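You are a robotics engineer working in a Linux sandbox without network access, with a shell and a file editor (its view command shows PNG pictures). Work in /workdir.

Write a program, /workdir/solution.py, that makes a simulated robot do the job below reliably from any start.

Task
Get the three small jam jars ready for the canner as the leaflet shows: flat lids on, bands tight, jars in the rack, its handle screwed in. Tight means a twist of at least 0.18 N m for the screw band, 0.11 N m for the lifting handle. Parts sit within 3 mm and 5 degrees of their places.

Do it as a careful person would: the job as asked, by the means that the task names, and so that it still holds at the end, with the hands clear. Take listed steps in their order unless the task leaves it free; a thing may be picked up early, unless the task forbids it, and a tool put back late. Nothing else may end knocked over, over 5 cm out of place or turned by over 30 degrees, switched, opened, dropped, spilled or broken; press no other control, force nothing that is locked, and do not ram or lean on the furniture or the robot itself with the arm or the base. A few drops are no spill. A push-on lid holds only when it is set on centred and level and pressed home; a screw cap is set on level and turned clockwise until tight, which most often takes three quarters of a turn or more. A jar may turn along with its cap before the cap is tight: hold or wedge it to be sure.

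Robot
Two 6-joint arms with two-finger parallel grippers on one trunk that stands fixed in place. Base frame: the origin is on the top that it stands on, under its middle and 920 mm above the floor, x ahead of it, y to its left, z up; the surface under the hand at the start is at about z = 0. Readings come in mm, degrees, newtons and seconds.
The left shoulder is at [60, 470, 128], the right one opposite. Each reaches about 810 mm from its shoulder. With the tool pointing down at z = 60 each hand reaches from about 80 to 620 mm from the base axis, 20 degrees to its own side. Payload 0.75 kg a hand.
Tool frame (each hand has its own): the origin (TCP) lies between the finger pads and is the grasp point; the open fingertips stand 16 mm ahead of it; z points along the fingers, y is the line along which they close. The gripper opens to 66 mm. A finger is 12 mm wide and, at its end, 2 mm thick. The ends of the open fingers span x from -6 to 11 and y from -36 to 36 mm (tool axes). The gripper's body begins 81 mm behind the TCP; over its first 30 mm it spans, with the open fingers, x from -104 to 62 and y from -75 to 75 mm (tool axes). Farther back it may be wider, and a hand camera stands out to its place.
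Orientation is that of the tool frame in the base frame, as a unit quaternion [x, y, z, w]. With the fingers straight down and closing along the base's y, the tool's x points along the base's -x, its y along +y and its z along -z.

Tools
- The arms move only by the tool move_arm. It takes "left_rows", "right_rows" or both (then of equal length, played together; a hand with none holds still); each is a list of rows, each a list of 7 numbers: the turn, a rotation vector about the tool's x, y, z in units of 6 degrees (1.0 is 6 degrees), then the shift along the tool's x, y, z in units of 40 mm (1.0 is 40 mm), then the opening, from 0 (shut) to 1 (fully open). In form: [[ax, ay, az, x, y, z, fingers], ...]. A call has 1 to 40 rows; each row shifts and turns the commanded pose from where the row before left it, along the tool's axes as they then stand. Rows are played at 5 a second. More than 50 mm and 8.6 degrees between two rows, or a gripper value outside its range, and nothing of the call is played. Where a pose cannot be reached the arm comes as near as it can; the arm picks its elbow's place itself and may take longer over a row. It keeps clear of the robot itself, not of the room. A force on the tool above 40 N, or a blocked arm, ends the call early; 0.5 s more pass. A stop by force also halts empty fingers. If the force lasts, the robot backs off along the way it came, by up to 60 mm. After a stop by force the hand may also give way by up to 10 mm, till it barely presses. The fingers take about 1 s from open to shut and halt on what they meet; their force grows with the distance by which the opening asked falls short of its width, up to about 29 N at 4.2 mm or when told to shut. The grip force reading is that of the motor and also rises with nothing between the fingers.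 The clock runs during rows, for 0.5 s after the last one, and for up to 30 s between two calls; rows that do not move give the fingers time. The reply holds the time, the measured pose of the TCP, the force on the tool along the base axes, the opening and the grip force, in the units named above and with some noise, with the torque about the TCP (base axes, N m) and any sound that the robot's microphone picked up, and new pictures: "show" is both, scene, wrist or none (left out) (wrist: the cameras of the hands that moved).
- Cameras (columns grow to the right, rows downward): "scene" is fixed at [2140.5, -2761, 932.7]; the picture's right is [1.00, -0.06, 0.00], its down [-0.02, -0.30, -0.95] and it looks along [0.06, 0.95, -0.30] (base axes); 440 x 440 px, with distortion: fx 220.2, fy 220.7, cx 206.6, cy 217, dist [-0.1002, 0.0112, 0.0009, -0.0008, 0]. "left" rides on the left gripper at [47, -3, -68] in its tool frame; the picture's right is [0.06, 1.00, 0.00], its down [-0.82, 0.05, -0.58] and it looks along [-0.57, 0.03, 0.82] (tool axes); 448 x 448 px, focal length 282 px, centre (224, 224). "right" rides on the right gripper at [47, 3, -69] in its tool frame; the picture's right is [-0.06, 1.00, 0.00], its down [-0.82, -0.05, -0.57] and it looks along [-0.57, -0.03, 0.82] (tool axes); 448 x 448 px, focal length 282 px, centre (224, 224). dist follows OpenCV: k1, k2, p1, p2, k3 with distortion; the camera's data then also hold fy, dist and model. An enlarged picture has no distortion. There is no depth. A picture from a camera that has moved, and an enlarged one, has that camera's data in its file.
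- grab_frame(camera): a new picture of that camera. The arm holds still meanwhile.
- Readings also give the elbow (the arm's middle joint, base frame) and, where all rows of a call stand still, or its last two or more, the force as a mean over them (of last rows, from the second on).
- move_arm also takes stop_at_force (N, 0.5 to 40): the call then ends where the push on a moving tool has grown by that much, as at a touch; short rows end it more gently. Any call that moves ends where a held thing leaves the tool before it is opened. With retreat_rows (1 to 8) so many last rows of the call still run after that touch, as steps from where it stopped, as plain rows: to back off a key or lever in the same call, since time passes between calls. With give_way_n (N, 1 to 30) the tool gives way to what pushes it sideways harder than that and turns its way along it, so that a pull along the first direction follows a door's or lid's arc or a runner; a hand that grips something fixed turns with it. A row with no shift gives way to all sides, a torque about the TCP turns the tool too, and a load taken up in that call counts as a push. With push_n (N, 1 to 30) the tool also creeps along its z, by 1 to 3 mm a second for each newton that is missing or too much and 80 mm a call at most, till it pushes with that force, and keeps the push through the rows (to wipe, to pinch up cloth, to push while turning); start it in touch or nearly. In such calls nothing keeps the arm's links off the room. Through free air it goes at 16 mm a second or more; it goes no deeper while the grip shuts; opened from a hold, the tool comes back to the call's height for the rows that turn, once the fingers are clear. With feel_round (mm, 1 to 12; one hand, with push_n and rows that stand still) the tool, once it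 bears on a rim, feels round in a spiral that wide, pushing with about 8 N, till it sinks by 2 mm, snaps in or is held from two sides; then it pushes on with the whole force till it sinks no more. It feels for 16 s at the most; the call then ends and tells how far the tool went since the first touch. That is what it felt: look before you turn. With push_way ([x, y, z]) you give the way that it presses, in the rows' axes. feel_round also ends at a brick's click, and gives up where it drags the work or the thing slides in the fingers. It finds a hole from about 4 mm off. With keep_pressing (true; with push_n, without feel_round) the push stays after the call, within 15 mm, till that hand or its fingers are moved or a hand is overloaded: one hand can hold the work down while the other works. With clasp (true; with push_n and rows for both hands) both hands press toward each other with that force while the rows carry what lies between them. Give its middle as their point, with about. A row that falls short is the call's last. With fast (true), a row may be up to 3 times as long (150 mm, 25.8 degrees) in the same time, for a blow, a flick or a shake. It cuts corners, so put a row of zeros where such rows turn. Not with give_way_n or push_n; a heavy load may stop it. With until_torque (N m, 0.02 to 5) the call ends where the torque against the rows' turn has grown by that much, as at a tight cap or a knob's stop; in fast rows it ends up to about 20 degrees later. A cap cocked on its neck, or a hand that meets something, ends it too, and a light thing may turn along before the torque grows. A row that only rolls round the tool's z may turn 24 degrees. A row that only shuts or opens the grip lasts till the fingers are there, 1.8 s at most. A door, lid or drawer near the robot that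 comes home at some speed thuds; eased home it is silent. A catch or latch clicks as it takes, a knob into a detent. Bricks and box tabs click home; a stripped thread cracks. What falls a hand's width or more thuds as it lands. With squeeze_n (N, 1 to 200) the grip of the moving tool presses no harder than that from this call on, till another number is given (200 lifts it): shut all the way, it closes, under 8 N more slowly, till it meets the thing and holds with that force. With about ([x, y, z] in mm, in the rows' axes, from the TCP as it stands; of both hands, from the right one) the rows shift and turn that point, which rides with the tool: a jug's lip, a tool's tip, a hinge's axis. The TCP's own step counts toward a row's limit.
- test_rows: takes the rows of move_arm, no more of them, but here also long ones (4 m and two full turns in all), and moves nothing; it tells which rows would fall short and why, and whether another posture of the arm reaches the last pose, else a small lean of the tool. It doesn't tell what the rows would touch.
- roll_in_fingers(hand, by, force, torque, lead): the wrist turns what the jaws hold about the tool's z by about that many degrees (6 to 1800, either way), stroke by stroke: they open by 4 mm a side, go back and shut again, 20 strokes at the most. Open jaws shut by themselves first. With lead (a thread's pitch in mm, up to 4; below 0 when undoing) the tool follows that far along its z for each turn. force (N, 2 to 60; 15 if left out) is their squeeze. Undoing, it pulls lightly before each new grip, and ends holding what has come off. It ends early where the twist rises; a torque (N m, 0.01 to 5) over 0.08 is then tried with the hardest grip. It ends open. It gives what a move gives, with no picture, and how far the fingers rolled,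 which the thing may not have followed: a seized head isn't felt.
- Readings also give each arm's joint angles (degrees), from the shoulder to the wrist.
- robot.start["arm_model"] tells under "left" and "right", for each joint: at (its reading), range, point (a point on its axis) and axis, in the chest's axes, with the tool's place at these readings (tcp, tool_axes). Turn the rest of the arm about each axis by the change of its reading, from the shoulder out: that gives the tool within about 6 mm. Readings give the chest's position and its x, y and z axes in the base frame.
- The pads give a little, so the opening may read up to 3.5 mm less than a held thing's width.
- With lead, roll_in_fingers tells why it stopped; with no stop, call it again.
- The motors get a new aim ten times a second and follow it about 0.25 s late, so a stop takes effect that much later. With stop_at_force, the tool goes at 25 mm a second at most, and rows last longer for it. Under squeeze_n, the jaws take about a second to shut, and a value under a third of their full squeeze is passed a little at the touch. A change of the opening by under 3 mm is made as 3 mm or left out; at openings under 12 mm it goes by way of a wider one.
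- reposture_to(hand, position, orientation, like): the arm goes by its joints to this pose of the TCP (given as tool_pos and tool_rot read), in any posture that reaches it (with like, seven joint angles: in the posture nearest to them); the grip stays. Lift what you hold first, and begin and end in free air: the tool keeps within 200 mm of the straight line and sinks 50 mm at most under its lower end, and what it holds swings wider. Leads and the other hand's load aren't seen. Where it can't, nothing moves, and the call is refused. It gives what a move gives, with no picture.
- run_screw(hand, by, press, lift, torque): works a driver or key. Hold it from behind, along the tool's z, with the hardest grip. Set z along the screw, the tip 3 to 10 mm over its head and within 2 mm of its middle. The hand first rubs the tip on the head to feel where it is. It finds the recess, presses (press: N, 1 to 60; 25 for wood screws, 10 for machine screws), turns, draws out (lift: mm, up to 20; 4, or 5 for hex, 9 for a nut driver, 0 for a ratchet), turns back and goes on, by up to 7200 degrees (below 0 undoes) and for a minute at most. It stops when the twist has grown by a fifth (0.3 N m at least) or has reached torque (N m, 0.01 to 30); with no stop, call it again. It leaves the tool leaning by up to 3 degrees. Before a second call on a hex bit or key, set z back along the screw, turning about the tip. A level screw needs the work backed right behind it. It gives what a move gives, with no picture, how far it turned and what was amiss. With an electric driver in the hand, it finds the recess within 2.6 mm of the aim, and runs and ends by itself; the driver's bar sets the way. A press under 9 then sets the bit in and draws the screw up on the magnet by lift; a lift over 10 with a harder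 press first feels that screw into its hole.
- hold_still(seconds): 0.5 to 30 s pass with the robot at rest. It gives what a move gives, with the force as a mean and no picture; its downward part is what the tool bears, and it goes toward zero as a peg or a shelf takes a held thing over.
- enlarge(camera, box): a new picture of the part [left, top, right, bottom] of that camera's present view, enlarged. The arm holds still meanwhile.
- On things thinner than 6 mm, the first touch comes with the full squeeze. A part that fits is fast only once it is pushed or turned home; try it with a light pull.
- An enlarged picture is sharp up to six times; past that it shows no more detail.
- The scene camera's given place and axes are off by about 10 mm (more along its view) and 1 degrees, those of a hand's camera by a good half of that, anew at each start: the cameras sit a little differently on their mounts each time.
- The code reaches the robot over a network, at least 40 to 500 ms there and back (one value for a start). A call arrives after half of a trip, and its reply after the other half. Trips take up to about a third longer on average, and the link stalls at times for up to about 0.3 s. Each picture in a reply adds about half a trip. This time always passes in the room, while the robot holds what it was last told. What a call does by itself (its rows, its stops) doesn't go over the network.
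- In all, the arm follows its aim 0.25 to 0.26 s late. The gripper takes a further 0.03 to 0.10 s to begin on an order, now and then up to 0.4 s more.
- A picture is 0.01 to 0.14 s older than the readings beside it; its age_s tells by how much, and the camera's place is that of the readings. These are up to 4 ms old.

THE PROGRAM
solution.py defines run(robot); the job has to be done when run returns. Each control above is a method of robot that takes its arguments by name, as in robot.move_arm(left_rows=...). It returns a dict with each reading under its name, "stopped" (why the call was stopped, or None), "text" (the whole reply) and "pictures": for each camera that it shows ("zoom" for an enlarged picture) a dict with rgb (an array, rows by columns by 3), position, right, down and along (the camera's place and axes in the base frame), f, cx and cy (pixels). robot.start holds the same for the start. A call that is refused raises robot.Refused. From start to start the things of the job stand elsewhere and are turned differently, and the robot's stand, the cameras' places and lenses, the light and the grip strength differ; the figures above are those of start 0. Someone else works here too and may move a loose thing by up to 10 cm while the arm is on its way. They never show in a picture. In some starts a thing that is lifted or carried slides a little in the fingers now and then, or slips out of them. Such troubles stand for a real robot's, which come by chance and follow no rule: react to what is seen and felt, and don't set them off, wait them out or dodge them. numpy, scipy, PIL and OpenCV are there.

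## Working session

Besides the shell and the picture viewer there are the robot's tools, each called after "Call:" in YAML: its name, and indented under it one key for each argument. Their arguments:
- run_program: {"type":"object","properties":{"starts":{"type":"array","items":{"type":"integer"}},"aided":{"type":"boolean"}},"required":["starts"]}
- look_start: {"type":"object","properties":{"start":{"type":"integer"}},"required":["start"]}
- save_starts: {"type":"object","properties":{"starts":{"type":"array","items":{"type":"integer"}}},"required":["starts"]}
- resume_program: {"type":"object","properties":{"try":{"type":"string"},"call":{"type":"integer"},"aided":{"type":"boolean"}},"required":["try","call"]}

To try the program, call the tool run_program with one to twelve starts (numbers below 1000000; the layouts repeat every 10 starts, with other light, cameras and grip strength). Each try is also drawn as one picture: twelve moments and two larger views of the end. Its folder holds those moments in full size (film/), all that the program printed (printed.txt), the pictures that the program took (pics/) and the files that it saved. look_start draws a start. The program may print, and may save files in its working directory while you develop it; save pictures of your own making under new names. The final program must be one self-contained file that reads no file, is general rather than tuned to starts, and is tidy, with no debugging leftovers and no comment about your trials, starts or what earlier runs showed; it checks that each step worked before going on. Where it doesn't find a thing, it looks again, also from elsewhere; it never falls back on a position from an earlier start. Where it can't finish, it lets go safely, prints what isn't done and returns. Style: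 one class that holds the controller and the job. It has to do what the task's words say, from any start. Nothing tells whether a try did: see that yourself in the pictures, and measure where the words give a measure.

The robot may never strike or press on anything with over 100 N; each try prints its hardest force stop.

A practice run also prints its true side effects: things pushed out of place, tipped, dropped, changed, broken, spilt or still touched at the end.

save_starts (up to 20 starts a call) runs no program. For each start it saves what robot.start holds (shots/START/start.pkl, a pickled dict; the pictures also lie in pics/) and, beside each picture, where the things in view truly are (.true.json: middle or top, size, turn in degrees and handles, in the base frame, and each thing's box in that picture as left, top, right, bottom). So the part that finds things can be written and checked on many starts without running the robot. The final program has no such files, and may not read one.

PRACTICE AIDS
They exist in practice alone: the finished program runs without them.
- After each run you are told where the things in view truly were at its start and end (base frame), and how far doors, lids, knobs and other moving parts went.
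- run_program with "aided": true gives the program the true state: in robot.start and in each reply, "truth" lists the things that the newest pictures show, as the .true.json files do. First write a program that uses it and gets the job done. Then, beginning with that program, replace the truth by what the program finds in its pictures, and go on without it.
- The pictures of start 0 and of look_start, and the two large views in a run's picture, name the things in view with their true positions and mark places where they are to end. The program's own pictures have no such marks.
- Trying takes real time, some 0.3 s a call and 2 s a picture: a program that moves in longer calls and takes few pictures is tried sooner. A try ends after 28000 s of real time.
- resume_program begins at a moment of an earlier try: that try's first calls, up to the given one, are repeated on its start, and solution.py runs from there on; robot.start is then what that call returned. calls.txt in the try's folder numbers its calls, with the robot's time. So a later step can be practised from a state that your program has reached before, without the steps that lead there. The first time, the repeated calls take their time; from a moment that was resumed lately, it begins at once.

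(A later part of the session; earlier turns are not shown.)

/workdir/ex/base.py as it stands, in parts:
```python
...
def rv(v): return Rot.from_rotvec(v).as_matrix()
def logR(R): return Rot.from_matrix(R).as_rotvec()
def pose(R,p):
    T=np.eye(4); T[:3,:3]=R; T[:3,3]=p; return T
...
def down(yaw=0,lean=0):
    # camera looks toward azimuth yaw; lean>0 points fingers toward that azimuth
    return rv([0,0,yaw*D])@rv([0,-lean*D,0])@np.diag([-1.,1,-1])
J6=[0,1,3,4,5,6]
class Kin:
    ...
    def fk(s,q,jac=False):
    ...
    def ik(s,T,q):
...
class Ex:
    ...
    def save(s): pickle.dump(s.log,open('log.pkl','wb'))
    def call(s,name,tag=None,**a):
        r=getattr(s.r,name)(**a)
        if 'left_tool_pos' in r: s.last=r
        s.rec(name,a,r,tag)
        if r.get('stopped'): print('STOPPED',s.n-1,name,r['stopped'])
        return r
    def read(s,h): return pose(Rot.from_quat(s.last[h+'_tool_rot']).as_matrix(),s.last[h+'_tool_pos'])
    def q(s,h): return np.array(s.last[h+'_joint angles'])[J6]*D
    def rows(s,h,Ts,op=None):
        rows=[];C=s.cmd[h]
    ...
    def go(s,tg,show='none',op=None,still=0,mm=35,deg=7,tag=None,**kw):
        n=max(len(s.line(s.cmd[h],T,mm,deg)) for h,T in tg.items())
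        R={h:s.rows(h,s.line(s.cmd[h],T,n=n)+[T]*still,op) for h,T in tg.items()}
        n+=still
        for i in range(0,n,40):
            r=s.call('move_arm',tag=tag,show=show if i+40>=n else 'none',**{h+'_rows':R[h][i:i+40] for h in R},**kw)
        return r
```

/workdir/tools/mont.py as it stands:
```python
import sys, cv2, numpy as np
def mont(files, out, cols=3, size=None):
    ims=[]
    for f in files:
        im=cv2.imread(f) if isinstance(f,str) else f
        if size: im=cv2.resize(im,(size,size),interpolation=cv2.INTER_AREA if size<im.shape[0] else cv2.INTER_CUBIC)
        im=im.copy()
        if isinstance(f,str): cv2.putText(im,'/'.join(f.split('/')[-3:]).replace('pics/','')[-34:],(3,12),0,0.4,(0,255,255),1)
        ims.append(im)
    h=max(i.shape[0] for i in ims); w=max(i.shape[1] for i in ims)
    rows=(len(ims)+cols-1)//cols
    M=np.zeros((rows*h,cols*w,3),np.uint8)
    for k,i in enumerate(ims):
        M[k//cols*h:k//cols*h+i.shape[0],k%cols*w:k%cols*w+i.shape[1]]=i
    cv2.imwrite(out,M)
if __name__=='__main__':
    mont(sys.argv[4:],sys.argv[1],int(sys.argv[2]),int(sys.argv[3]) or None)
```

Call:
run_program:
  starts: [10,11,12,13,14,15,16,17,18,19]
  aided: true

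```text
start 10: the program ran to its end; ended at 26 s after 10 calls; force stops 0; side effects: none; picture: runs/005_start10/film.png
truly, at the start (base frame, mm): canning rack middle [157.0, -18.0, 17.0], turned 93.0 degrees; small jam jar middle [327.0, -220.0, 38.0], turned -46.0 degrees; flat lid middle [256.0, 160.0, 26.0], turned 96.0 degrees; small jam jar middle [20.0, -191.0, 38.0], turned 45.0 degrees; small jam jar middle [158.0, -287.0, 48.0], turned 97.0 degrees; band board middle [166.0, 200.0, 12.0], turned 96.0 degrees; jam board middle [187.0, -243.0, 20.0], turned 97.0 degrees
truly, at the end (base frame, mm): canning rack middle [157.0, -18.0, 17.0], turned 93.0 degrees; small jam jar middle [327.0, -220.0, 38.0], turned -46.0 degrees; flat lid middle [256.0, 160.0, 26.0], turned 96.0 degrees; small jam jar middle [20.0, -191.0, 38.0], turned 45.0 degrees; flat lid middle [171.0, 151.0, 26.0], turned 96.0 degrees; small jam jar middle [158.0, -287.0, 48.0], turned 97.0 degrees; flat lid middle [87.0, 142.0, 26.0], turned 96.0 degrees; screw band middle [103.0, 284.0, 18.0], turned 68.0 degrees; screw band middle [197.0, 326.0, 13.0], turned 17.0 degrees; lifting handle middle [145.0, -188.0, 75.0], turned 97.0 degrees; band board middle [166.0, 200.0, 12.0], turned 96.0 degrees; jam board middle [187.0, -243.0, 20.0], turned 97.0 degrees; canning rack leaflet middle [-184.0, 146.0, 133.0], turned 91.0 degrees

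start 11: the program ran to its end; ended at 26 s after 10 calls; force stops 0; side effects: none; picture: runs/005_start11/film.png
truly, at the start (base frame, mm): canning rack middle [260.0, -73.0, 17.0], turned -99.0 degrees; flat lid middle [256.0, -235.0, 26.0], turned -90.0 degrees; flat lid middle [341.0, -235.0, 26.0], turned -90.0 degrees; screw band middle [263.0, -420.0, 8.0], turned 165.0 degrees; screw band middle [348.0, -311.0, 18.0], turned 59.0 degrees; band board middle [256.0, -285.0, 12.0], turned -90.0 degrees; jam board middle [236.0, 150.0, 20.0], turned -90.0 degrees; canning rack leaflet middle [575.0, -245.0, 133.0], turned -86.0 degrees
truly, at the end (base frame, mm): canning rack middle [260.0, -73.0, 17.0], turned -99.0 degrees; small jam jar middle [191.0, 231.0, 48.0], turned 150.0 degrees; flat lid middle [171.0, -235.0, 26.0], turned -90.0 degrees; small jam jar middle [88.0, 168.0, 38.0], turned 146.0 degrees; flat lid middle [256.0, -235.0, 26.0], turned -90.0 degrees; small jam jar middle [271.0, 190.0, 48.0], turned -90.0 degrees; flat lid middle [341.0, -235.0, 26.0], turned -90.0 degrees; screw band middle [145.0, -344.0, 18.0], turned -47.0 degrees; screw band middle [263.0, -420.0, 8.0], turned 165.0 degrees; screw band middle [348.0, -311.0, 18.0], turned 59.0 degrees; lifting handle middle [271.0, 90.0, 75.0], turned -90.0 degrees; jam board middle [236.0, 150.0, 20.0], turned -90.0 degrees; band board middle [256.0, -285.0, 12.0], turned -90.0 degrees

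start 12: the program ran to its end; ended at 22 s after 10 calls; force stops 0; side effects: none; picture: runs/005_start12/film.png
truly, at the start (base frame, mm): canning rack middle [144.0, -30.0, 17.0], turned 90.0 degrees; screw band middle [207.0, 302.0, 8.0], turned 92.0 degrees; jam board middle [161.0, -232.0, 20.0], turned 91.0 degrees; band board middle [110.0, 191.0, 12.0], turned 80.0 degrees
truly, at the end (base frame, mm): canning rack middle [144.0, -30.0, 17.0], turned 90.0 degrees; small jam jar middle [28.0, -249.0, 38.0], turned -146.0 degrees; flat lid middle [185.0, 127.0, 26.0], turned 80.0 degrees; small jam jar middle [208.0, -364.0, 38.0], turned -101.0 degrees; flat lid middle [102.0, 141.0, 26.0], turned 80.0 degrees; small jam jar middle [126.0, -273.0, 48.0], turned 91.0 degrees; flat lid middle [18.0, 156.0, 26.0], turned 80.0 degrees; screw band middle [207.0, 302.0, 8.0], turned 92.0 degrees; screw band middle [29.0, 334.0, 8.0], turned -145.0 degrees; lifting handle middle [125.0, -173.0, 75.0], turned 91.0 degrees; band board middle [110.0, 191.0, 12.0], turned 80.0 degrees; jam board middle [161.0, -232.0, 20.0], turned 91.0 degrees; canning rack leaflet middle [-169.0, 137.0, 133.0], turned 88.0 degrees

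start 13: the program ran to its end; ended at 21 s after 10 calls; force stops 0; side effects: none; picture: runs/005_start13/film.png
truly, at the start (base frame, mm): canning rack middle [261.0, -69.0, 17.0], turned -93.0 degrees; flat lid middle [282.0, -275.0, 26.0], turned -88.0 degrees; flat lid middle [367.0, -273.0, 26.0], turned -88.0 degrees; screw band middle [418.0, -451.0, 8.0], turned 11.0 degrees; screw band middle [405.0, -113.0, 8.0], turned 150.0 degrees; band board middle [284.0, -325.0, 12.0], turned -88.0 degrees; canning rack leaflet middle [578.0, -264.0, 133.0], turned -88.0 degrees
truly, at the end (base frame, mm): canning rack middle [261.0, -69.0, 17.0], turned -93.0 degrees; small jam jar middle [87.0, 159.0, 38.0], turned 55.0 degrees; flat lid middle [197.0, -278.0, 26.0], turned -88.0 degrees; small jam jar middle [244.0, 280.0, 42.0], turned -140.0 degrees; flat lid middle [282.0, -275.0, 26.0], turned -88.0 degrees; small jam jar middle [271.0, 190.0, 48.0], turned -90.0 degrees; flat lid middle [367.0, -273.0, 26.0], turned -88.0 degrees; screw band middle [418.0, -451.0, 8.0], turned 11.0 degrees; screw band middle [184.0, -356.0, 18.0], turned -96.0 degrees; screw band middle [405.0, -113.0, 8.0], turned 150.0 degrees; lifting handle middle [271.0, 90.0, 75.0], turned -90.0 degrees; jam board middle [236.0, 150.0, 20.0], turned -90.0 degrees; band board middle [284.0, -325.0, 12.0], turned -88.0 degrees

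start 14: the program ran to its end; ended at 20 s after 10 calls; force stops 0; side effects: none; picture: runs/005_start14/film.png
truly, at the start (base frame, mm): canning rack middle [271.0, -66.0, 17.0], turned -90.0 degrees; flat lid middle [242.0, -252.0, 26.0], turned -76.0 degrees; flat lid middle [325.0, -232.0, 26.0], turned -76.0 degrees; screw band middle [222.0, -343.0, 18.0], turned 18.0 degrees; screw band middle [316.0, -382.0, 18.0], turned 68.0 degrees; band board middle [254.0, -301.0, 12.0], turned -76.0 degrees; canning rack leaflet middle [572.0, -278.0, 133.0], turned -85.0 degrees
truly, at the end (base frame, mm): canning rack middle [271.0, -66.0, 17.0], turned -90.0 degrees; small jam jar middle [65.0, 88.0, 41.0], turned 180.0 degrees; flat lid middle [160.0, -272.0, 26.0], turned -76.0 degrees; small jam jar middle [256.0, 275.0, 42.0], turned 34.0 degrees; flat lid middle [242.0, -252.0, 26.0], turned -76.0 degrees; small jam jar middle [249.0, 185.0, 48.0], turned -99.0 degrees; flat lid middle [325.0, -232.0, 26.0], turned -76.0 degrees; screw band middle [222.0, -343.0, 18.0], turned 18.0 degrees; screw band middle [194.0, -454.0, 8.0], turned -114.0 degrees; screw band middle [316.0, -382.0, 18.0], turned 68.0 degrees; lifting handle middle [234.0, 86.0, 75.0], turned -99.0 degrees; jam board middle [208.0, 151.0, 20.0], turned -99.0 degrees; band board middle [254.0, -301.0, 12.0], turned -76.0 degrees; canning rack leaflet middle [572.0, -278.0, 133.0], turned -85.0 degrees

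start 15: the program ran to its end; ended at 20 s after 10 calls; force stops 0; side effects: none; picture: runs/005_start15/film.png
truly, at the start (base frame, mm): flat lid middle [341.0, -235.0, 26.0], turned -90.0 degrees; screw band middle [360.0, -416.0, 8.0], turned 7.0 degrees; screw band middle [399.0, -140.0, 8.0], turned 147.0 degrees; canning rack leaflet middle [574.0, -265.0, 133.0], turned -93.0 degrees; band board middle [256.0, -285.0, 12.0], turned -90.0 degrees
truly, at the end (base frame, mm): canning rack middle [256.0, -70.0, 17.0], turned -90.0 degrees; small jam jar middle [119.0, -48.0, 38.0], turned 53.0 degrees; flat lid middle [171.0, -235.0, 26.0], turned -90.0 degrees; small jam jar middle [82.0, 133.0, 44.0], turned 40.0 degrees; flat lid middle [256.0, -235.0, 26.0], turned -90.0 degrees; small jam jar middle [239.0, 188.0, 48.0], turned -93.0 degrees; flat lid middle [341.0, -235.0, 26.0], turned -90.0 degrees; screw band middle [125.0, -348.0, 15.0], turned -146.0 degrees; screw band middle [360.0, -416.0, 8.0], turned 7.0 degrees; screw band middle [399.0, -140.0, 8.0], turned 147.0 degrees; lifting handle middle [234.0, 88.0, 75.0], turned -93.0 degrees; jam board middle [202.0, 150.0, 20.0], turned -93.0 degrees; band board middle [256.0, -285.0, 12.0], turned -90.0 degrees

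start 16: the program ran to its end; ended at 21 s after 10 calls; force stops 0; side effects: none; picture: runs/005_start16/film.png
truly, at the start (base frame, mm): canning rack middle [151.0, -44.0, 17.0], turned 90.0 degrees; small jam jar middle [205.0, -414.0, 28.0], turned 173.0 degrees; jam board middle [160.0, -247.0, 20.0], turned 90.0 degrees
truly, at the end (base frame, mm): canning rack middle [151.0, -44.0, 17.0], turned 90.0 degrees; small jam jar middle [205.0, -414.0, 28.0], turned 173.0 degrees; flat lid middle [216.0, 120.0, 26.0], turned 91.0 degrees; small jam jar middle [290.0, -15.0, 38.0], turned -79.0 degrees; flat lid middle [131.0, 119.0, 26.0], turned 91.0 degrees; small jam jar middle [125.0, -286.0, 48.0], turned 90.0 degrees; flat lid middle [46.0, 118.0, 26.0], turned 91.0 degrees; screw band middle [255.0, 252.0, 14.0], turned 91.0 degrees; lifting handle middle [126.0, -186.0, 75.0], turned 90.0 degrees; band board middle [130.0, 169.0, 12.0], turned 91.0 degrees; jam board middle [160.0, -247.0, 20.0], turned 90.0 degrees; canning rack leaflet middle [-187.0, 164.0, 133.0], turned 91.0 degrees

start 17: the program ran to its end; ended at 24 s after 10 calls; force stops 0; side effects: none; picture: runs/005_start17/film.png
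truly, at the start (base frame, mm): canning rack middle [150.0, -32.0, 17.0], turned 90.0 degrees; small jam jar middle [317.0, -105.0, 38.0], turned 82.0 degrees; flat lid middle [260.0, 198.0, 26.0], turned 108.0 degrees; small jam jar middle [272.0, -366.0, 43.0], turned -97.0 degrees; flat lid middle [179.0, 171.0, 26.0], turned 108.0 degrees; small jam jar middle [153.0, -276.0, 48.0], turned 89.0 degrees; flat lid middle [99.0, 145.0, 26.0], turned 108.0 degrees; screw band middle [262.0, 282.0, 18.0], turned 121.0 degrees; screw band middle [127.0, 323.0, 14.0], turned -125.0 degrees; screw band middle [12.0, 206.0, 12.0], turned -12.0 degrees; lifting handle middle [155.0, -176.0, 75.0], turned 89.0 degrees; jam board middle [189.0, -237.0, 20.0], turned 89.0 degrees; band board middle [164.0, 219.0, 12.0], turned 108.0 degrees
truly, at the end (base frame, mm): canning rack middle [150.0, -32.0, 17.0], turned 90.0 degrees; small jam jar middle [317.0, -105.0, 38.0], turned 82.0 degrees; flat lid middle [260.0, 198.0, 26.0], turned 108.0 degrees; small jam jar middle [272.0, -366.0, 43.0], turned -97.0 degrees; flat lid middle [179.0, 171.0, 26.0], turned 108.0 degrees; small jam jar middle [153.0, -276.0, 48.0], turned 89.0 degrees; flat lid middle [99.0, 145.0, 26.0], turned 108.0 degrees; screw band middle [262.0, 282.0, 18.0], turned 121.0 degrees; screw band middle [127.0, 323.0, 14.0], turned -125.0 degrees; screw band middle [12.0, 206.0, 12.0], turned -12.0 degrees; lifting handle middle [155.0, -176.0, 75.0], turned 89.0 degrees; band board middle [164.0, 219.0, 12.0], turned 108.0 degrees; jam board middle [189.0, -237.0, 20.0], turned 89.0 degrees; canning rack leaflet middle [-168.0, 150.0, 133.0], turned 88.0 degrees

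start 18: the program ran to its end; ended at 25 s after 10 calls; force stops 0; side effects: none; picture: runs/005_start18/film.png
truly, at the start (base frame, mm): flat lid middle [256.0, -235.0, 26.0], turned -90.0 degrees; flat lid middle [341.0, -235.0, 26.0], turned -90.0 degrees; screw band middle [256.0, -330.0, 18.0], turned -90.0 degrees; screw band middle [382.0, -421.0, 8.0], turned 113.0 degrees; band board middle [256.0, -285.0, 12.0], turned -90.0 degrees; canning rack leaflet middle [555.0, -242.0, 133.0], turned -84.0 degrees
truly, at the end (base frame, mm): canning rack middle [237.0, -77.0, 17.0], turned -88.0 degrees; small jam jar middle [79.0, 188.0, 38.0], turned 29.0 degrees; flat lid middle [171.0, -235.0, 26.0], turned -90.0 degrees; small jam jar middle [106.0, -32.0, 38.0], turned 179.0 degrees; flat lid middle [256.0, -235.0, 26.0], turned -90.0 degrees; small jam jar middle [274.0, 181.0, 48.0], turned -88.0 degrees; flat lid middle [341.0, -235.0, 26.0], turned -90.0 degrees; screw band middle [209.0, -415.0, 8.0], turned 146.0 degrees; screw band middle [256.0, -330.0, 18.0], turned -90.0 degrees; screw band middle [382.0, -421.0, 8.0], turned 113.0 degrees; lifting handle middle [278.0, 81.0, 75.0], turned -88.0 degrees; jam board middle [241.0, 140.0, 20.0], turned -88.0 degrees; band board middle [256.0, -285.0, 12.0], turned -90.0 degrees; canning rack leaflet middle [555.0, -242.0, 133.0], turned -84.0 degrees

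start 19: the program ran to its end; ended at 23 s after 10 calls; force stops 0; side effects: none; picture: runs/005_start19/film.png
truly, at the start (base frame, mm): canning rack middle [280.0, -28.0, 17.0], turned -91.0 degrees; flat lid middle [254.0, -207.0, 26.0], turned -96.0 degrees; small jam jar middle [257.0, 231.0, 48.0], turned -100.0 degrees; flat lid middle [339.0, -215.0, 26.0], turned -96.0 degrees; screw band middle [265.0, -391.0, 8.0], turned -159.0 degrees; screw band middle [397.0, -316.0, 8.0], turned -19.0 degrees; band board middle [250.0, -257.0, 12.0], turned -96.0 degrees; canning rack leaflet middle [580.0, -227.0, 133.0], turned -92.0 degrees; jam board middle [216.0, 198.0, 20.0], turned -100.0 degrees
truly, at the end (base frame, mm): canning rack middle [280.0, -28.0, 17.0], turned -91.0 degrees; small jam jar middle [180.0, 293.0, 48.0], turned 2.0 degrees; flat lid middle [170.0, -198.0, 26.0], turned -96.0 degrees; flat lid middle [254.0, -207.0, 26.0], turned -96.0 degrees; small jam jar middle [257.0, 231.0, 48.0], turned -100.0 degrees; flat lid middle [339.0, -215.0, 26.0], turned -96.0 degrees; screw band middle [178.0, -341.0, 18.0], turned -136.0 degrees; screw band middle [265.0, -391.0, 8.0], turned -159.0 degrees; screw band middle [397.0, -316.0, 8.0], turned -19.0 degrees; lifting handle middle [239.0, 133.0, 75.0], turned -100.0 degrees; jam board middle [216.0, 198.0, 20.0], turned -100.0 degrees; band board middle [250.0, -257.0, 12.0], turned -96.0 degrees
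```

```bash
cd /workdir; ls -la runs/*/log.pkl
```

```text
-rw-r--r-- 1 agent agent   57887 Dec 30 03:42 runs/004_start0/log.pkl
-rw-r--r-- 1 agent agent 7735402 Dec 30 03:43 runs/005_start10/log.pkl
-rw-r--r-- 1 agent agent 8545772 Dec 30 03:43 runs/005_start11/log.pkl
-rw-r--r-- 1 agent agent 8031576 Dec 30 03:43 runs/005_start12/log.pkl
-rw-r--r-- 1 agent agent 7825878 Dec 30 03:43 runs/005_start13/log.pkl
-rw-r--r-- 1 agent agent 8901766 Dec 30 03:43 runs/005_start14/log.pkl
-rw-r--r-- 1 agent agent 7853013 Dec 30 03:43 runs/005_start15/log.pkl
-rw-r--r-- 1 agent agent 8243212 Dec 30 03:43 runs/005_start16/log.pkl
-rw-r--r-- 1 agent agent 8645074 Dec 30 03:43 runs/005_start17/log.pkl
-rw-r--r-- 1 agent agent 8483502 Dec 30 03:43 runs/005_start18/log.pkl
-rw-r--r-- 1 agent agent 8119899 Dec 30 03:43 runs/005_start19/log.pkl
```

```bash
cd /workdir; cat > tools/lg.py <<'E'
import pickle, cv2, numpy as np, glob, sys
sys.path.insert(0,'/workdir/tools')
from mont import mont
def load(p):
    if not p.endswith('.pkl'): p=p+'/log.pkl'
    return pickle.load(open(p,'rb'))
def img(pic): return cv2.imdecode(np.frombuffer(pic['rgb'],np.uint8),1)
def alltruth(L):
    out=[]
    for d in L:
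        for t in d.get('truth',[]):
            if not any(o['name']==t['name'] and np.allclose(o['centre'],t['centre'],atol=3) for o in out): out.append(t)
    return out
E
python3 - <<'E'
import sys; sys.path.insert(0,'tools')
from lg import *
ims=[]
for i in range(10):
    L=load(f'runs/005_start1{i}')
    T=alltruth(L)
    f=lambda n:' '.join('(%d,%d,%d%s)'%(*t['centre'],' t%d'%t['tilt'] if t['tilt'] else '') for t in T if t['name']==n)
    print(i,'rack',f('canning rack'),'J',f('small jam jar'),'B',f('screw band'),'H',f('lifting handle'))
    ims.append(img(L[3]['pics']['right'])[:330]); ims.append(img(L[3]['pics']['left'])[:330])
mont(ims[:],'v/a.png',4)
E
```

```text
0 rack (157,-18,17) J (327,-220,38) (20,-191,38) (158,-287,48) B (197,326,13 t11) (103,284,18) (-19,265,8) H (145,-188,75)
1 rack (260,-73,17) J (191,231,48) (88,168,38) (271,190,48) B (263,-420,8) (348,-311,18) (145,-344,18) H (271,90,75)
2 rack (144,-30,17) J (208,-364,38) (28,-249,38) (126,-273,48) B (207,302,8) (29,334,8) (-12,234,16 t17) H (125,-173,75)
3 rack (261,-69,17) J (244,280,42 t12) (271,190,48) (87,159,38) B (418,-451,8) (405,-113,8) (184,-356,18) H (271,90,75)
4 rack (271,-66,17) J (256,275,42 t12) (249,185,48) (65,88,41 t8) B (222,-343,18) (316,-382,18) (194,-454,8) H (234,86,75)
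5 rack (256,-70,17) J (119,-48,38) (82,133,44 t18) (239,188,48) B (360,-416,8) (399,-140,8) (125,-348,15 t15) H (234,88,75)
6 rack (151,-44,17) J (205,-414,28 t90) (125,-286,48) (290,-15,38) B (255,252,14 t13) (57,293,8) (-14,196,13 t11) H (126,-186,75)
7 rack (150,-32,17) J (317,-105,38) (272,-366,43 t13) (153,-276,48) B (262,282,18) (127,323,14 t14) (12,206,12 t10) H (155,-176,75)
8 rack (237,-77,17) J (79,188,38) (274,181,48) (106,-32,38) B (256,-330,18) (382,-421,8) (209,-415,8) H (278,81,75)
9 rack (280,-28,17) J (257,231,48) (180,293,48) (47,190,27 t90) B (265,-391,8) (397,-316,8) (178,-341,18) H (239,133,75)
```

View /workdir/v/a.png

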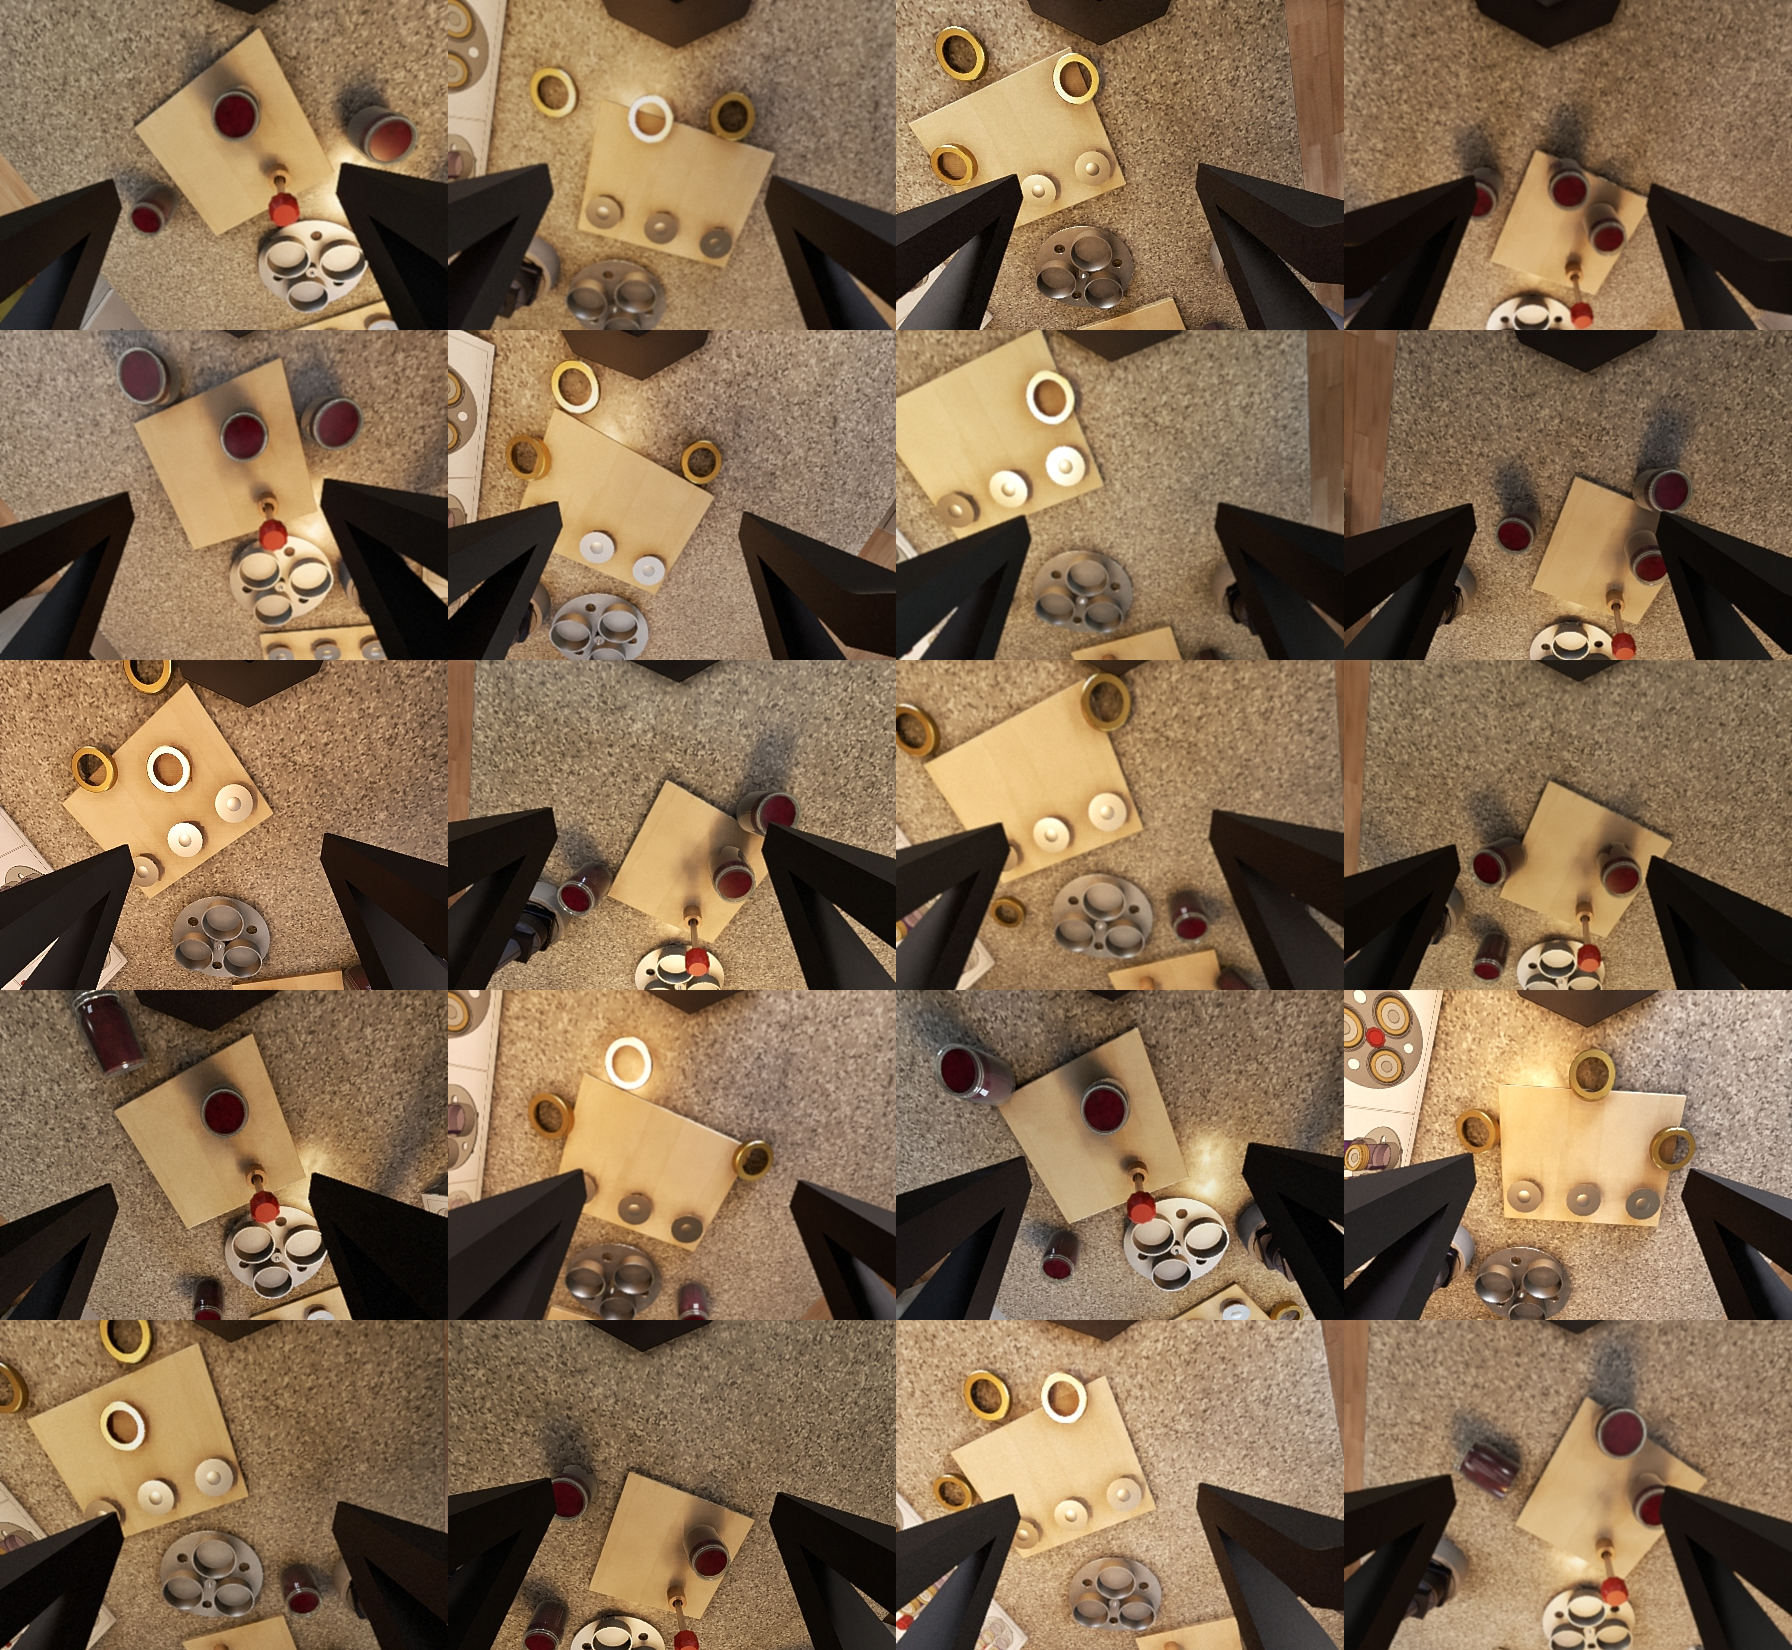

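```bash
cd /workdir
cat > tools/ba.py <<'E'
import sys; sys.path.insert(0,'/workdir/tools')
from lg import *
exec(open('/workdir/ex/base.py').read())
from scipy.optimize import least_squares
import scipy.sparse as sp
def camT(p): 
    R=Rot.from_matrix(np.array([p['right'],p['down'],p['along']]).T).as_matrix()
    return pose(R,p['position'])
class V: pass
def views(L):
    out=[]
    for d in L:
        for h,p in d['pics'].items():
            if h not in('left','right'): continue
            v=V(); v.h=h; v.bgr=img(p); v.T0=camT(p); v.T=v.T0.copy(); v.K=np.array([[p['f'],0,p['cx']-.5],[0,p['f'],p['cy']-.5],[0,0,1]]); v.n=d['n']; v.d=d
            if h+'_tool_pos' not in d: d=[x for x in L[:d['n']] if h+'_tool_pos' in x][-1]
            v.q=np.array(d[h+'_joint angles'])[J6]*D; v.tool=pose(Rot.from_quat(d[h+'_tool_rot']).as_matrix(),d[h+'_tool_pos']); v.cmd=d['cmd'][h]
            g=cv2.cvtColor(v.bgr,cv2.COLOR_BGR2GRAY).astype(np.float32)
            l=np.log(g+10); v.g=l
            v.ok=cv2.erode((cv2.GaussianBlur(g,(0,0),2)>45).astype(np.uint8),np.ones((7,7)),borderValue=0)
            out.append(v)
    return out
X0,Y0,W,H=-250,-650,900,1300
def Hm(v,z=0):
    Ti=np.linalg.inv(v.T); return v.K@np.c_[Ti[:3,0],Ti[:3,1],Ti[:3,3]+z*Ti[:3,2]]
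G=np.array([[1,0,X0],[0,1,Y0],[0,0,1.]])
gx,gy=np.meshgrid(np.arange(W)+X0,np.arange(H)+Y0)
def rect(v):
    M=Hm(v)@G; fl=cv2.INTER_CUBIC|cv2.WARP_INVERSE_MAP
    r=cv2.warpPerspective(v.g,M,(W,H),flags=fl); m=cv2.warpPerspective(v.ok,M,(W,H),flags=cv2.WARP_INVERSE_MAP)
    c=v.T[:3,3]; m=m*(np.hypot(gx-c[0],gy-c[1])<1.2*c[2])*((M[2,0]*(gx-X0)+M[2,1]*(gy-Y0)+M[2,2])>0)
    r=cv2.GaussianBlur(r,(0,0),.8)-cv2.GaussianBlur(r,(0,0),4); s=np.sqrt(cv2.GaussianBlur(r*r,(0,0),6))+.01
    v.r=np.clip(128+45*r/s,0,255).astype(np.uint8); v.m=m.astype(np.uint8); v.M=M
def hp(M,p):
    x=np.c_[p,np.ones(len(p))]@M.T; return x[:,:2]/x[:,2:]
def coarse(vs):
    sift=cv2.SIFT_create(3000); out=[]
    for v in vs:
        rect(v); k,v.des=sift.detectAndCompute(v.r,cv2.erode(v.m,np.ones((9,9)))); v.kp=np.array([x.pt for x in k])
    for i,a in enumerate(vs):
        for j,b in enumerate(vs[:i]):
            if (a.m&b.m).sum()<8000 or len(a.kp)<10 or len(b.kp)<10: continue
            mm=cv2.BFMatcher().knnMatch(a.des,b.des,k=2)
            g=np.array([(m.queryIdx,m.trainIdx) for m,n in mm if m.distance<.8*n.distance and np.linalg.norm(a.kp[m.queryIdx]-b.kp[m.trainIdx])<110])
            if len(g)<15: continue
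            Hh,inl=cv2.findHomography(a.kp[g[:,0]],b.kp[g[:,1]],cv2.RANSAC,1.5)
            if Hh is None or inl.sum()<15: continue
            g=g[inl[:,0]>0][:60]; out.append((i,j,hp(a.M,a.kp[g[:,0]]),hp(b.M,b.kp[g[:,1]])))
    return out
def fine(vs):
    out=[]
    for v in vs: rect(v); v.me=cv2.erode(v.m,np.ones((25,25)))
    for i,a in enumerate(vs):
        for j,b in enumerate(vs[:i]):
            y,x=np.nonzero((a.me&b.me)[::14,::14]); 
            if len(x)<15: continue
            p=np.c_[x,y].astype(np.float32)*14
            q,st,err=cv2.calcOpticalFlowPyrLK(a.r,b.r,p,None,winSize=(25,25),maxLevel=0)
            ok=(st[:,0]>0)&(err[:,0]<24)&(np.linalg.norm(p-q,axis=1)<2)
            if ok.sum()<10: continue
            k=np.nonzero(ok)[0]; k=k[::max(1,len(k)//80)]
            out.append((i,j,hp(a.M,p[k]),hp(b.M,q[k])))
    return out
def bump(T,x): return pose(rv(x[3:]*D)@T[:3,:3],T[:3,3]+x[:3])
def transfer(Ta,Ka,Tb,Kb,pa):
    d=np.c_[pa,np.ones(len(pa))]@np.linalg.inv(Ka).T@Ta[:3,:3].T; P=Ta[:3,3]-d*(Ta[2,3]/d[:,2:]); x=(P-Tb[:3,3])@Tb[:3,:3]@Kb.T
    return x[:,:2]/x[:,2:]
def solve(vs,ms,its=8,c=.4,extra=None):
    n=len(vs)
    for it in range(its):
        A=np.zeros((6*n,6*n));g=np.zeros(6*n);rs=[]
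        Ts=[[v.T]+[bump(v.T,np.eye(6)[k]*1e-3) for k in range(6)] for v in vs]
        cc=max(c,20*.4**it) if c>.45 else c
        for i,j,pa,pb in ms:
            a,b=vs[i],vs[j]; f=transfer(a.T,a.K,b.T,b.K,pa); r=f-pb
            J=np.stack([transfer(Ts[i][k+1],a.K,b.T,b.K,pa)-f for k in range(6)]+[transfer(a.T,a.K,Ts[j][k+1],b.K,pa)-f for k in range(6)],-1)/1e-3
            e=np.linalg.norm(r,axis=1); w=1/(1+(e/cc)**2)/.3**2; rs.append(e)
            ix=np.r_[6*i:6*i+6,6*j:6*j+6]; A[np.ix_(ix,ix)]+=np.einsum('nak,n,nal->kl',J,w,J); g[ix]+=np.einsum('nak,n,na->k',J,w,r)
        for i,v in enumerate(vs):
            e=np.r_[v.T[:3,3]-v.T0[:3,3],logR(v.T[:3,:3]@v.T0[:3,:3].T)/D]; w=1/np.array([10,10,10,5,5,5.])**2
            A[6*i:6*i+6,6*i:6*i+6]+=np.diag(w); g[6*i:6*i+6]+=w*e
        x=-np.linalg.solve(A,g)
        for i,v in enumerate(vs): v.T=bump(v.T,x[6*i:6*i+6])
    for i,v in enumerate(vs): v.nm=sum(len(m[2]) for m in ms if i in m[:2])
    return np.median(np.concatenate(rs)),sum(map(len,rs))
def proj(v,P):
    x=(np.atleast_2d(P)-v.T[:3,3])@v.T[:3,:3]@v.K.T; return x[:,:2]/x[:,2:]
def full(L):
    vs=views(L); print(solve(vs,coarse(vs),10,.5),end=' ')
    for _ in range(2): print(solve(vs,fine(vs),4),end=' ')
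    print(); return vs
if __name__=='__main__':
    import time
    for p in sys.argv[1:]:
        t=time.time(); L=load(p); vs=full(L)
        pickle.dump([(v.n,v.h,v.T,v.nm) for v in vs],open(p+'/ba.pkl','wb'))
        if len(sys.argv)==2:
          for h in('left','right'):
            for v in vs:
                if v.h==h: print(h,v.n,v.nm,np.round(v.q/D),'dp',np.round(v.T[:3,3]-v.T0[:3,3],1),'dr(tool)',np.round(v.tool[:3,:3].T@logR(v.T[:3,:3]@v.T0[:3,:3].T)/D,2))
        print(time.time()-t)
E
python3 tools/ba.py runs/005_start11
```

```text
(np.float64(0.11888861453278145), 7183) (np.float64(0.05733691803414958), 13742) (np.float64(0.05823400224504921), 13764) 
left 0 587 [ 0. -4. 99. -0. 85.  0.] dp [ -8.7 -12.1   6.8] dr(tool) [-3.99  1.51 -0.49]
left 1 803 [ -0. -16.  88.  -0. 116.  -0.] dp [ -4.9 -13.7   5.2] dr(tool) [-3.84  1.52 -2.19]
left 2 1079 [ 36. -21.  92.  -0. 117.   1.] dp [-1.7 -5.4  4.6] dr(tool) [-3.64  1.6  -2.2 ]
left 3 1701 [ 71. -22.  93.  -1. 118.   1.] dp [ 4.8 -0.7  4.6] dr(tool) [-3.45  1.66 -2.2 ]
left 4 1655 [101. -22.  93.  -1. 117.   1.] dp [11.6 -0.3  5. ] dr(tool) [-3.3   1.67 -2.16]
left 5 1516 [ 91.  -7.  81.  -1. 107.   0.] dp [8.3 3.9 3.9] dr(tool) [-3.45  1.66 -1.66]
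left 6 1929 [ 61.  -3.  76.  -1. 108.   0.] dp [-0.4  1.7  3.5] dr(tool) [-3.56  1.68 -1.7 ]
left 7 902 [ 36.   0.  71.  -1. 108.   0.] dp [-6.6 -3.9  3.6] dr(tool) [-3.69  1.65 -1.73]
left 8 1043 [ 46. -18. 108.  -1.  90.   0.] dp [-1.3 -0.5  5.4] dr(tool) [-3.81  1.64 -0.73]
left 9 1188 [ 66. -18. 109.  -1.  99.   1.] dp [ 4.4 -0.2  7. ] dr(tool) [-3.83  1.67 -1.23]
left 10 1319 [ 75. -10. 102.  -1.  79.   0.] dp [4.8 6.1 3.9] dr(tool) [-3.43  1.72 -0.13]
right 0 889 [ 21. -19.  85.  -0. 114.  21.] dp [-4.9  7.4  2. ] dr(tool) [-2.62  1.59 -1.92]
right 1 616 [  0. -17.  88.   0. 116.   0.] dp [-4.5  9.8  1.9] dr(tool) [-3.37  0.79 -2.04]
right 2 1426 [ 35. -21.  92.   0. 117.   0.] dp [-1.5  5.8  3.3] dr(tool) [-3.16  0.99 -2.01]
right 3 1531 [ 71. -22.  93.  -0. 117.   0.] dp [0.7 1.9 3.1] dr(tool) [-2.9   1.05 -1.98]
right 4 1208 [101. -22.  93.  -0. 117.   0.] dp [5.1 0.5 2.7] dr(tool) [-2.79  1.19 -2.  ]
right 5 1318 [ 91.  -7.  81.  -1. 107.   0.] dp [ 4.6 -3.1  2.7] dr(tool) [-2.9   1.14 -1.64]
right 6 1959 [ 61.  -3.  76.  -0. 107.   0.] dp [-1.2 -1.1  3.4] dr(tool) [-2.98  1.04 -1.61]
right 7 1010 [ 35.   1.  71.  -0. 108.  -0.] dp [-5.1  2.5  3.3] dr(tool) [-3.1   1.   -1.68]
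right 8 1144 [ 45. -18. 109.  -0.  90.  -0.] dp [-3.6  3.3  4.7] dr(tool) [-3.26  0.99 -0.95]
right 9 1363 [ 65. -18. 109.  -1.  99.   0.] dp [-0.2  2.4  5.4] dr(tool) [-3.2   1.   -1.29]
right 10 1342 [ 75. -10. 102.  -1.  79.   1.] dp [ 0.2 -4.2  3.7] dr(tool) [-2.84  1.08 -0.56]
19.76929521560669
```

```bash
cd /workdir; cat > ex/e2.py <<'E'
def run(robot):
    e=Ex(robot); rng=np.random.default_rng(1)
    def P(h,r,az,z,lean=0,roll=0,side=0):
        sg=1 if h=='right' else -1
        a=az*sg
        return pose(down(a,lean)@rv([side*D,0,0])@rv([0,0,roll*D]),[60+r*np.cos(a*D),-470*sg+r*np.sin(a*D),z])
    B=('left','right')
    try:
        for a in [(200,45,330,-8),(200,80,330,-8),(330,70,300,0),(330,60,280,0,80),(330,60,280,0,150),(330,60,280,0,-10),(330,60,280,0,-80),(330,60,280,0,-150),(330,60,250,0,0),
                  (330,60,250,0,0,20),(330,60,250,0,0,-20),(330,60,250,-25),(330,60,220,15),(420,70,220,0),(420,70,220,-15,0),(380,70,220,25,170),(380,70,220,45,170),(300,55,200,0,90),(300,55,200,0,0)]:
            e.go({h:P(h,*a) for h in B},show='wrist',still=2)
        q0={h:e.kin[h].ik(e.cmd[h],e.q(h))[0] for h in B}
        for j in range(6):
            for sg in(1,-1):
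                d=np.eye(6)[j]*sg*4*D
                e.go({h:e.kin[h].fk(q0[h]+d) for h in B},still=1)
                e.go({h:e.kin[h].fk(q0[h]) for h in B},show='wrist',still=2,tag=('back',j,sg))
        for k in list(range(1,9))+list(range(7,-9,-1))+list(range(-7,1)):
            e.go({h:e.kin[h].fk(q0[h]+k*.25*D) for h in B},still=1,tag=('step',k))
        for op in(.75,.5,.25,0,1):
            e.go({h:e.cmd[h] for h in B},op=op,still=5,show='wrist',tag=('op',op))
    finally: e.save()
E
cat ex/base.py ex/e2.py > solution.py
```

```text
(no output)
```

Call:
run_program:
  starts: [21,22,28]
  aided: true

```text
start 21: the program ran to its end; ended at 131 s after 80 calls; force stops 2, the hardest at 64 N; side effects: none; picture: runs/006_start21/film.png
truly, at the start (base frame, mm): canning rack middle [260.0, -73.0, 17.0], turned -99.0 degrees; flat lid middle [256.0, -235.0, 26.0], turned -90.0 degrees; flat lid middle [341.0, -235.0, 26.0], turned -90.0 degrees; screw band middle [263.0, -420.0, 8.0], turned 165.0 degrees; screw band middle [348.0, -311.0, 18.0], turned 59.0 degrees; band board middle [256.0, -285.0, 12.0], turned -90.0 degrees; canning rack leaflet middle [575.0, -245.0, 133.0], turned -86.0 degrees
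truly, at the end (base frame, mm): canning rack middle [260.0, -73.0, 17.0], turned -99.0 degrees; small jam jar middle [191.0, 231.0, 48.0], turned 150.0 degrees; flat lid middle [171.0, -235.0, 26.0], turned -90.0 degrees; flat lid middle [256.0, -235.0, 26.0], turned -90.0 degrees; small jam jar middle [271.0, 190.0, 48.0], turned -90.0 degrees; flat lid middle [341.0, -235.0, 26.0], turned -90.0 degrees; screw band middle [263.0, -420.0, 8.0], turned 165.0 degrees; screw band middle [348.0, -311.0, 18.0], turned 59.0 degrees; lifting handle middle [271.0, 90.0, 75.0], turned -90.0 degrees; band board middle [256.0, -285.0, 12.0], turned -90.0 degrees; jam board middle [236.0, 150.0, 20.0], turned -90.0 degrees; canning rack leaflet middle [575.0, -245.0, 133.0], turned -86.0 degrees
STOPPED 14 move_arm stopped in row 5 (left hand): the force on the tool passed its limit at 64 N (the readings are from after the stop) (hand on the other arm); the commanded pose is now the measured one
STOPPED 15 move_arm stopped in row 5 (left hand): the force on the tool passed its limit at 40 N (the readings are from after the stop) (hand on the other arm); the commanded pose is now the measured one

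start 22: the program ran to its end; ended at 157 s after 80 calls; force stops 2, the hardest at 71 N; side effects: none; picture: runs/006_start22/film.png
truly, at the start (base frame, mm): canning rack middle [144.0, -30.0, 17.0], turned 90.0 degrees; small jam jar middle [28.0, -249.0, 38.0], turned -146.0 degrees; small jam jar middle [208.0, -364.0, 38.0], turned -101.0 degrees; small jam jar middle [126.0, -273.0, 48.0], turned 91.0 degrees; jam board middle [161.0, -232.0, 20.0], turned 91.0 degrees; band board middle [110.0, 191.0, 12.0], turned 80.0 degrees
truly, at the end (base frame, mm): canning rack middle [144.0, -30.0, 17.0], turned 90.0 degrees; small jam jar middle [28.0, -249.0, 38.0], turned -146.0 degrees; flat lid middle [185.0, 127.0, 26.0], turned 80.0 degrees; small jam jar middle [208.0, -364.0, 38.0], turned -101.0 degrees; flat lid middle [102.0, 141.0, 26.0], turned 80.0 degrees; small jam jar middle [126.0, -273.0, 48.0], turned 91.0 degrees; flat lid middle [18.0, 156.0, 26.0], turned 80.0 degrees; screw band middle [207.0, 302.0, 8.0], turned 92.0 degrees; screw band middle [29.0, 334.0, 8.0], turned -145.0 degrees; lifting handle middle [125.0, -173.0, 75.0], turned 91.0 degrees; band board middle [110.0, 191.0, 12.0], turned 80.0 degrees; jam board middle [161.0, -232.0, 20.0], turned 91.0 degrees; canning rack leaflet middle [-169.0, 137.0, 133.0], turned 88.0 degrees
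STOPPED 14 move_arm stopped in row 5 (left hand): the force on the tool passed its limit at 71 N (the readings are from after the stop) (hand on the other arm); the commanded pose is now the measured one
STOPPED 16 move_arm stopped in row 5 (left hand): the arm was blocked (hand on the other arm); the commanded pose is now the measured one
STOPPED 17 move_arm stopped in row 5 (left hand): the force on the tool passed its limit at 40 N (the readings are from after the stop) (hand on the other arm); the commanded pose is now the measured one

start 28: the program ran to its end; ended at 160 s after 80 calls; force stops 1, the hardest at 66 N; side effects: none; picture: runs/006_start28/film.png
truly, at the start (base frame, mm): canning rack middle [237.0, -77.0, 17.0], turned -88.0 degrees; flat lid middle [256.0, -235.0, 26.0], turned -90.0 degrees; flat lid middle [341.0, -235.0, 26.0], turned -90.0 degrees; screw band middle [209.0, -415.0, 8.0], turned 146.0 degrees; screw band middle [256.0, -330.0, 18.0], turned -90.0 degrees; screw band middle [382.0, -421.0, 8.0], turned 113.0 degrees; band board middle [256.0, -285.0, 12.0], turned -90.0 degrees; canning rack leaflet middle [555.0, -241.0, 133.0], turned -84.0 degrees; jam board middle [240.0, 140.0, 20.0], turned -88.0 degrees
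truly, at the end (base frame, mm): canning rack middle [237.0, -77.0, 17.0], turned -88.0 degrees; flat lid middle [171.0, -235.0, 26.0], turned -90.0 degrees; small jam jar middle [106.0, -32.0, 38.0], turned 179.0 degrees; flat lid middle [256.0, -235.0, 26.0], turned -90.0 degrees; small jam jar middle [274.0, 181.0, 48.0], turned -88.0 degrees; flat lid middle [341.0, -235.0, 26.0], turned -90.0 degrees; screw band middle [256.0, -330.0, 18.0], turned -90.0 degrees; screw band middle [382.0, -421.0, 8.0], turned 113.0 degrees; lifting handle middle [278.0, 82.0, 75.0], turned -88.0 degrees; band board middle [256.0, -285.0, 12.0], turned -90.0 degrees; jam board middle [240.0, 140.0, 20.0], turned -88.0 degrees; canning rack leaflet middle [555.0, -241.0, 133.0], turned -84.0 degrees
STOPPED 14 move_arm stopped in row 5 (right hand): the force on the tool passed its limit at 66 N (the readings are from after the stop) (hand on the other arm); the commanded pose is now the measured one
```

```bash
cd /workdir
python3 - <<'E'
s=open('ex/base.py').read()
s=s.replace("""        if r.get('stopped'): print('STOPPED',s.n-1,name,r['stopped'])""","""        if r.get('stopped'):
            print('STOPPED',s.n-1,name,r['stopped'])
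            if 'now the measured' in r['stopped']:
                for h in s.cmd:
                    if h+'_rows' in a or a.get('hand')==h: s.cmd[h]=s.read(h)""")
open('ex/base.py','w').write(s)
s=open('ex/e2.py').read()
s=s.replace("(420,70,220,0),(420,70,220,-15,0),(380,70,220,25,170),(380,70,220,45,170),(300,55,200,0,90),(300,55,200,0,0)","(400,40,250,0),(400,40,250,-15,0),(330,50,240,0,90),(300,50,240,0,165),(340,50,240,-30,165),(300,50,240,0,90),(300,55,210,0,0)")
s=s.replace("(330,70,300,0)","(330,60,300,0)").replace("(330,60,2","(300,55,2")
open('ex/e2.py','w').write(s)
E
cat ex/base.py ex/e2.py > solution.py
```

```text
(no output)
```

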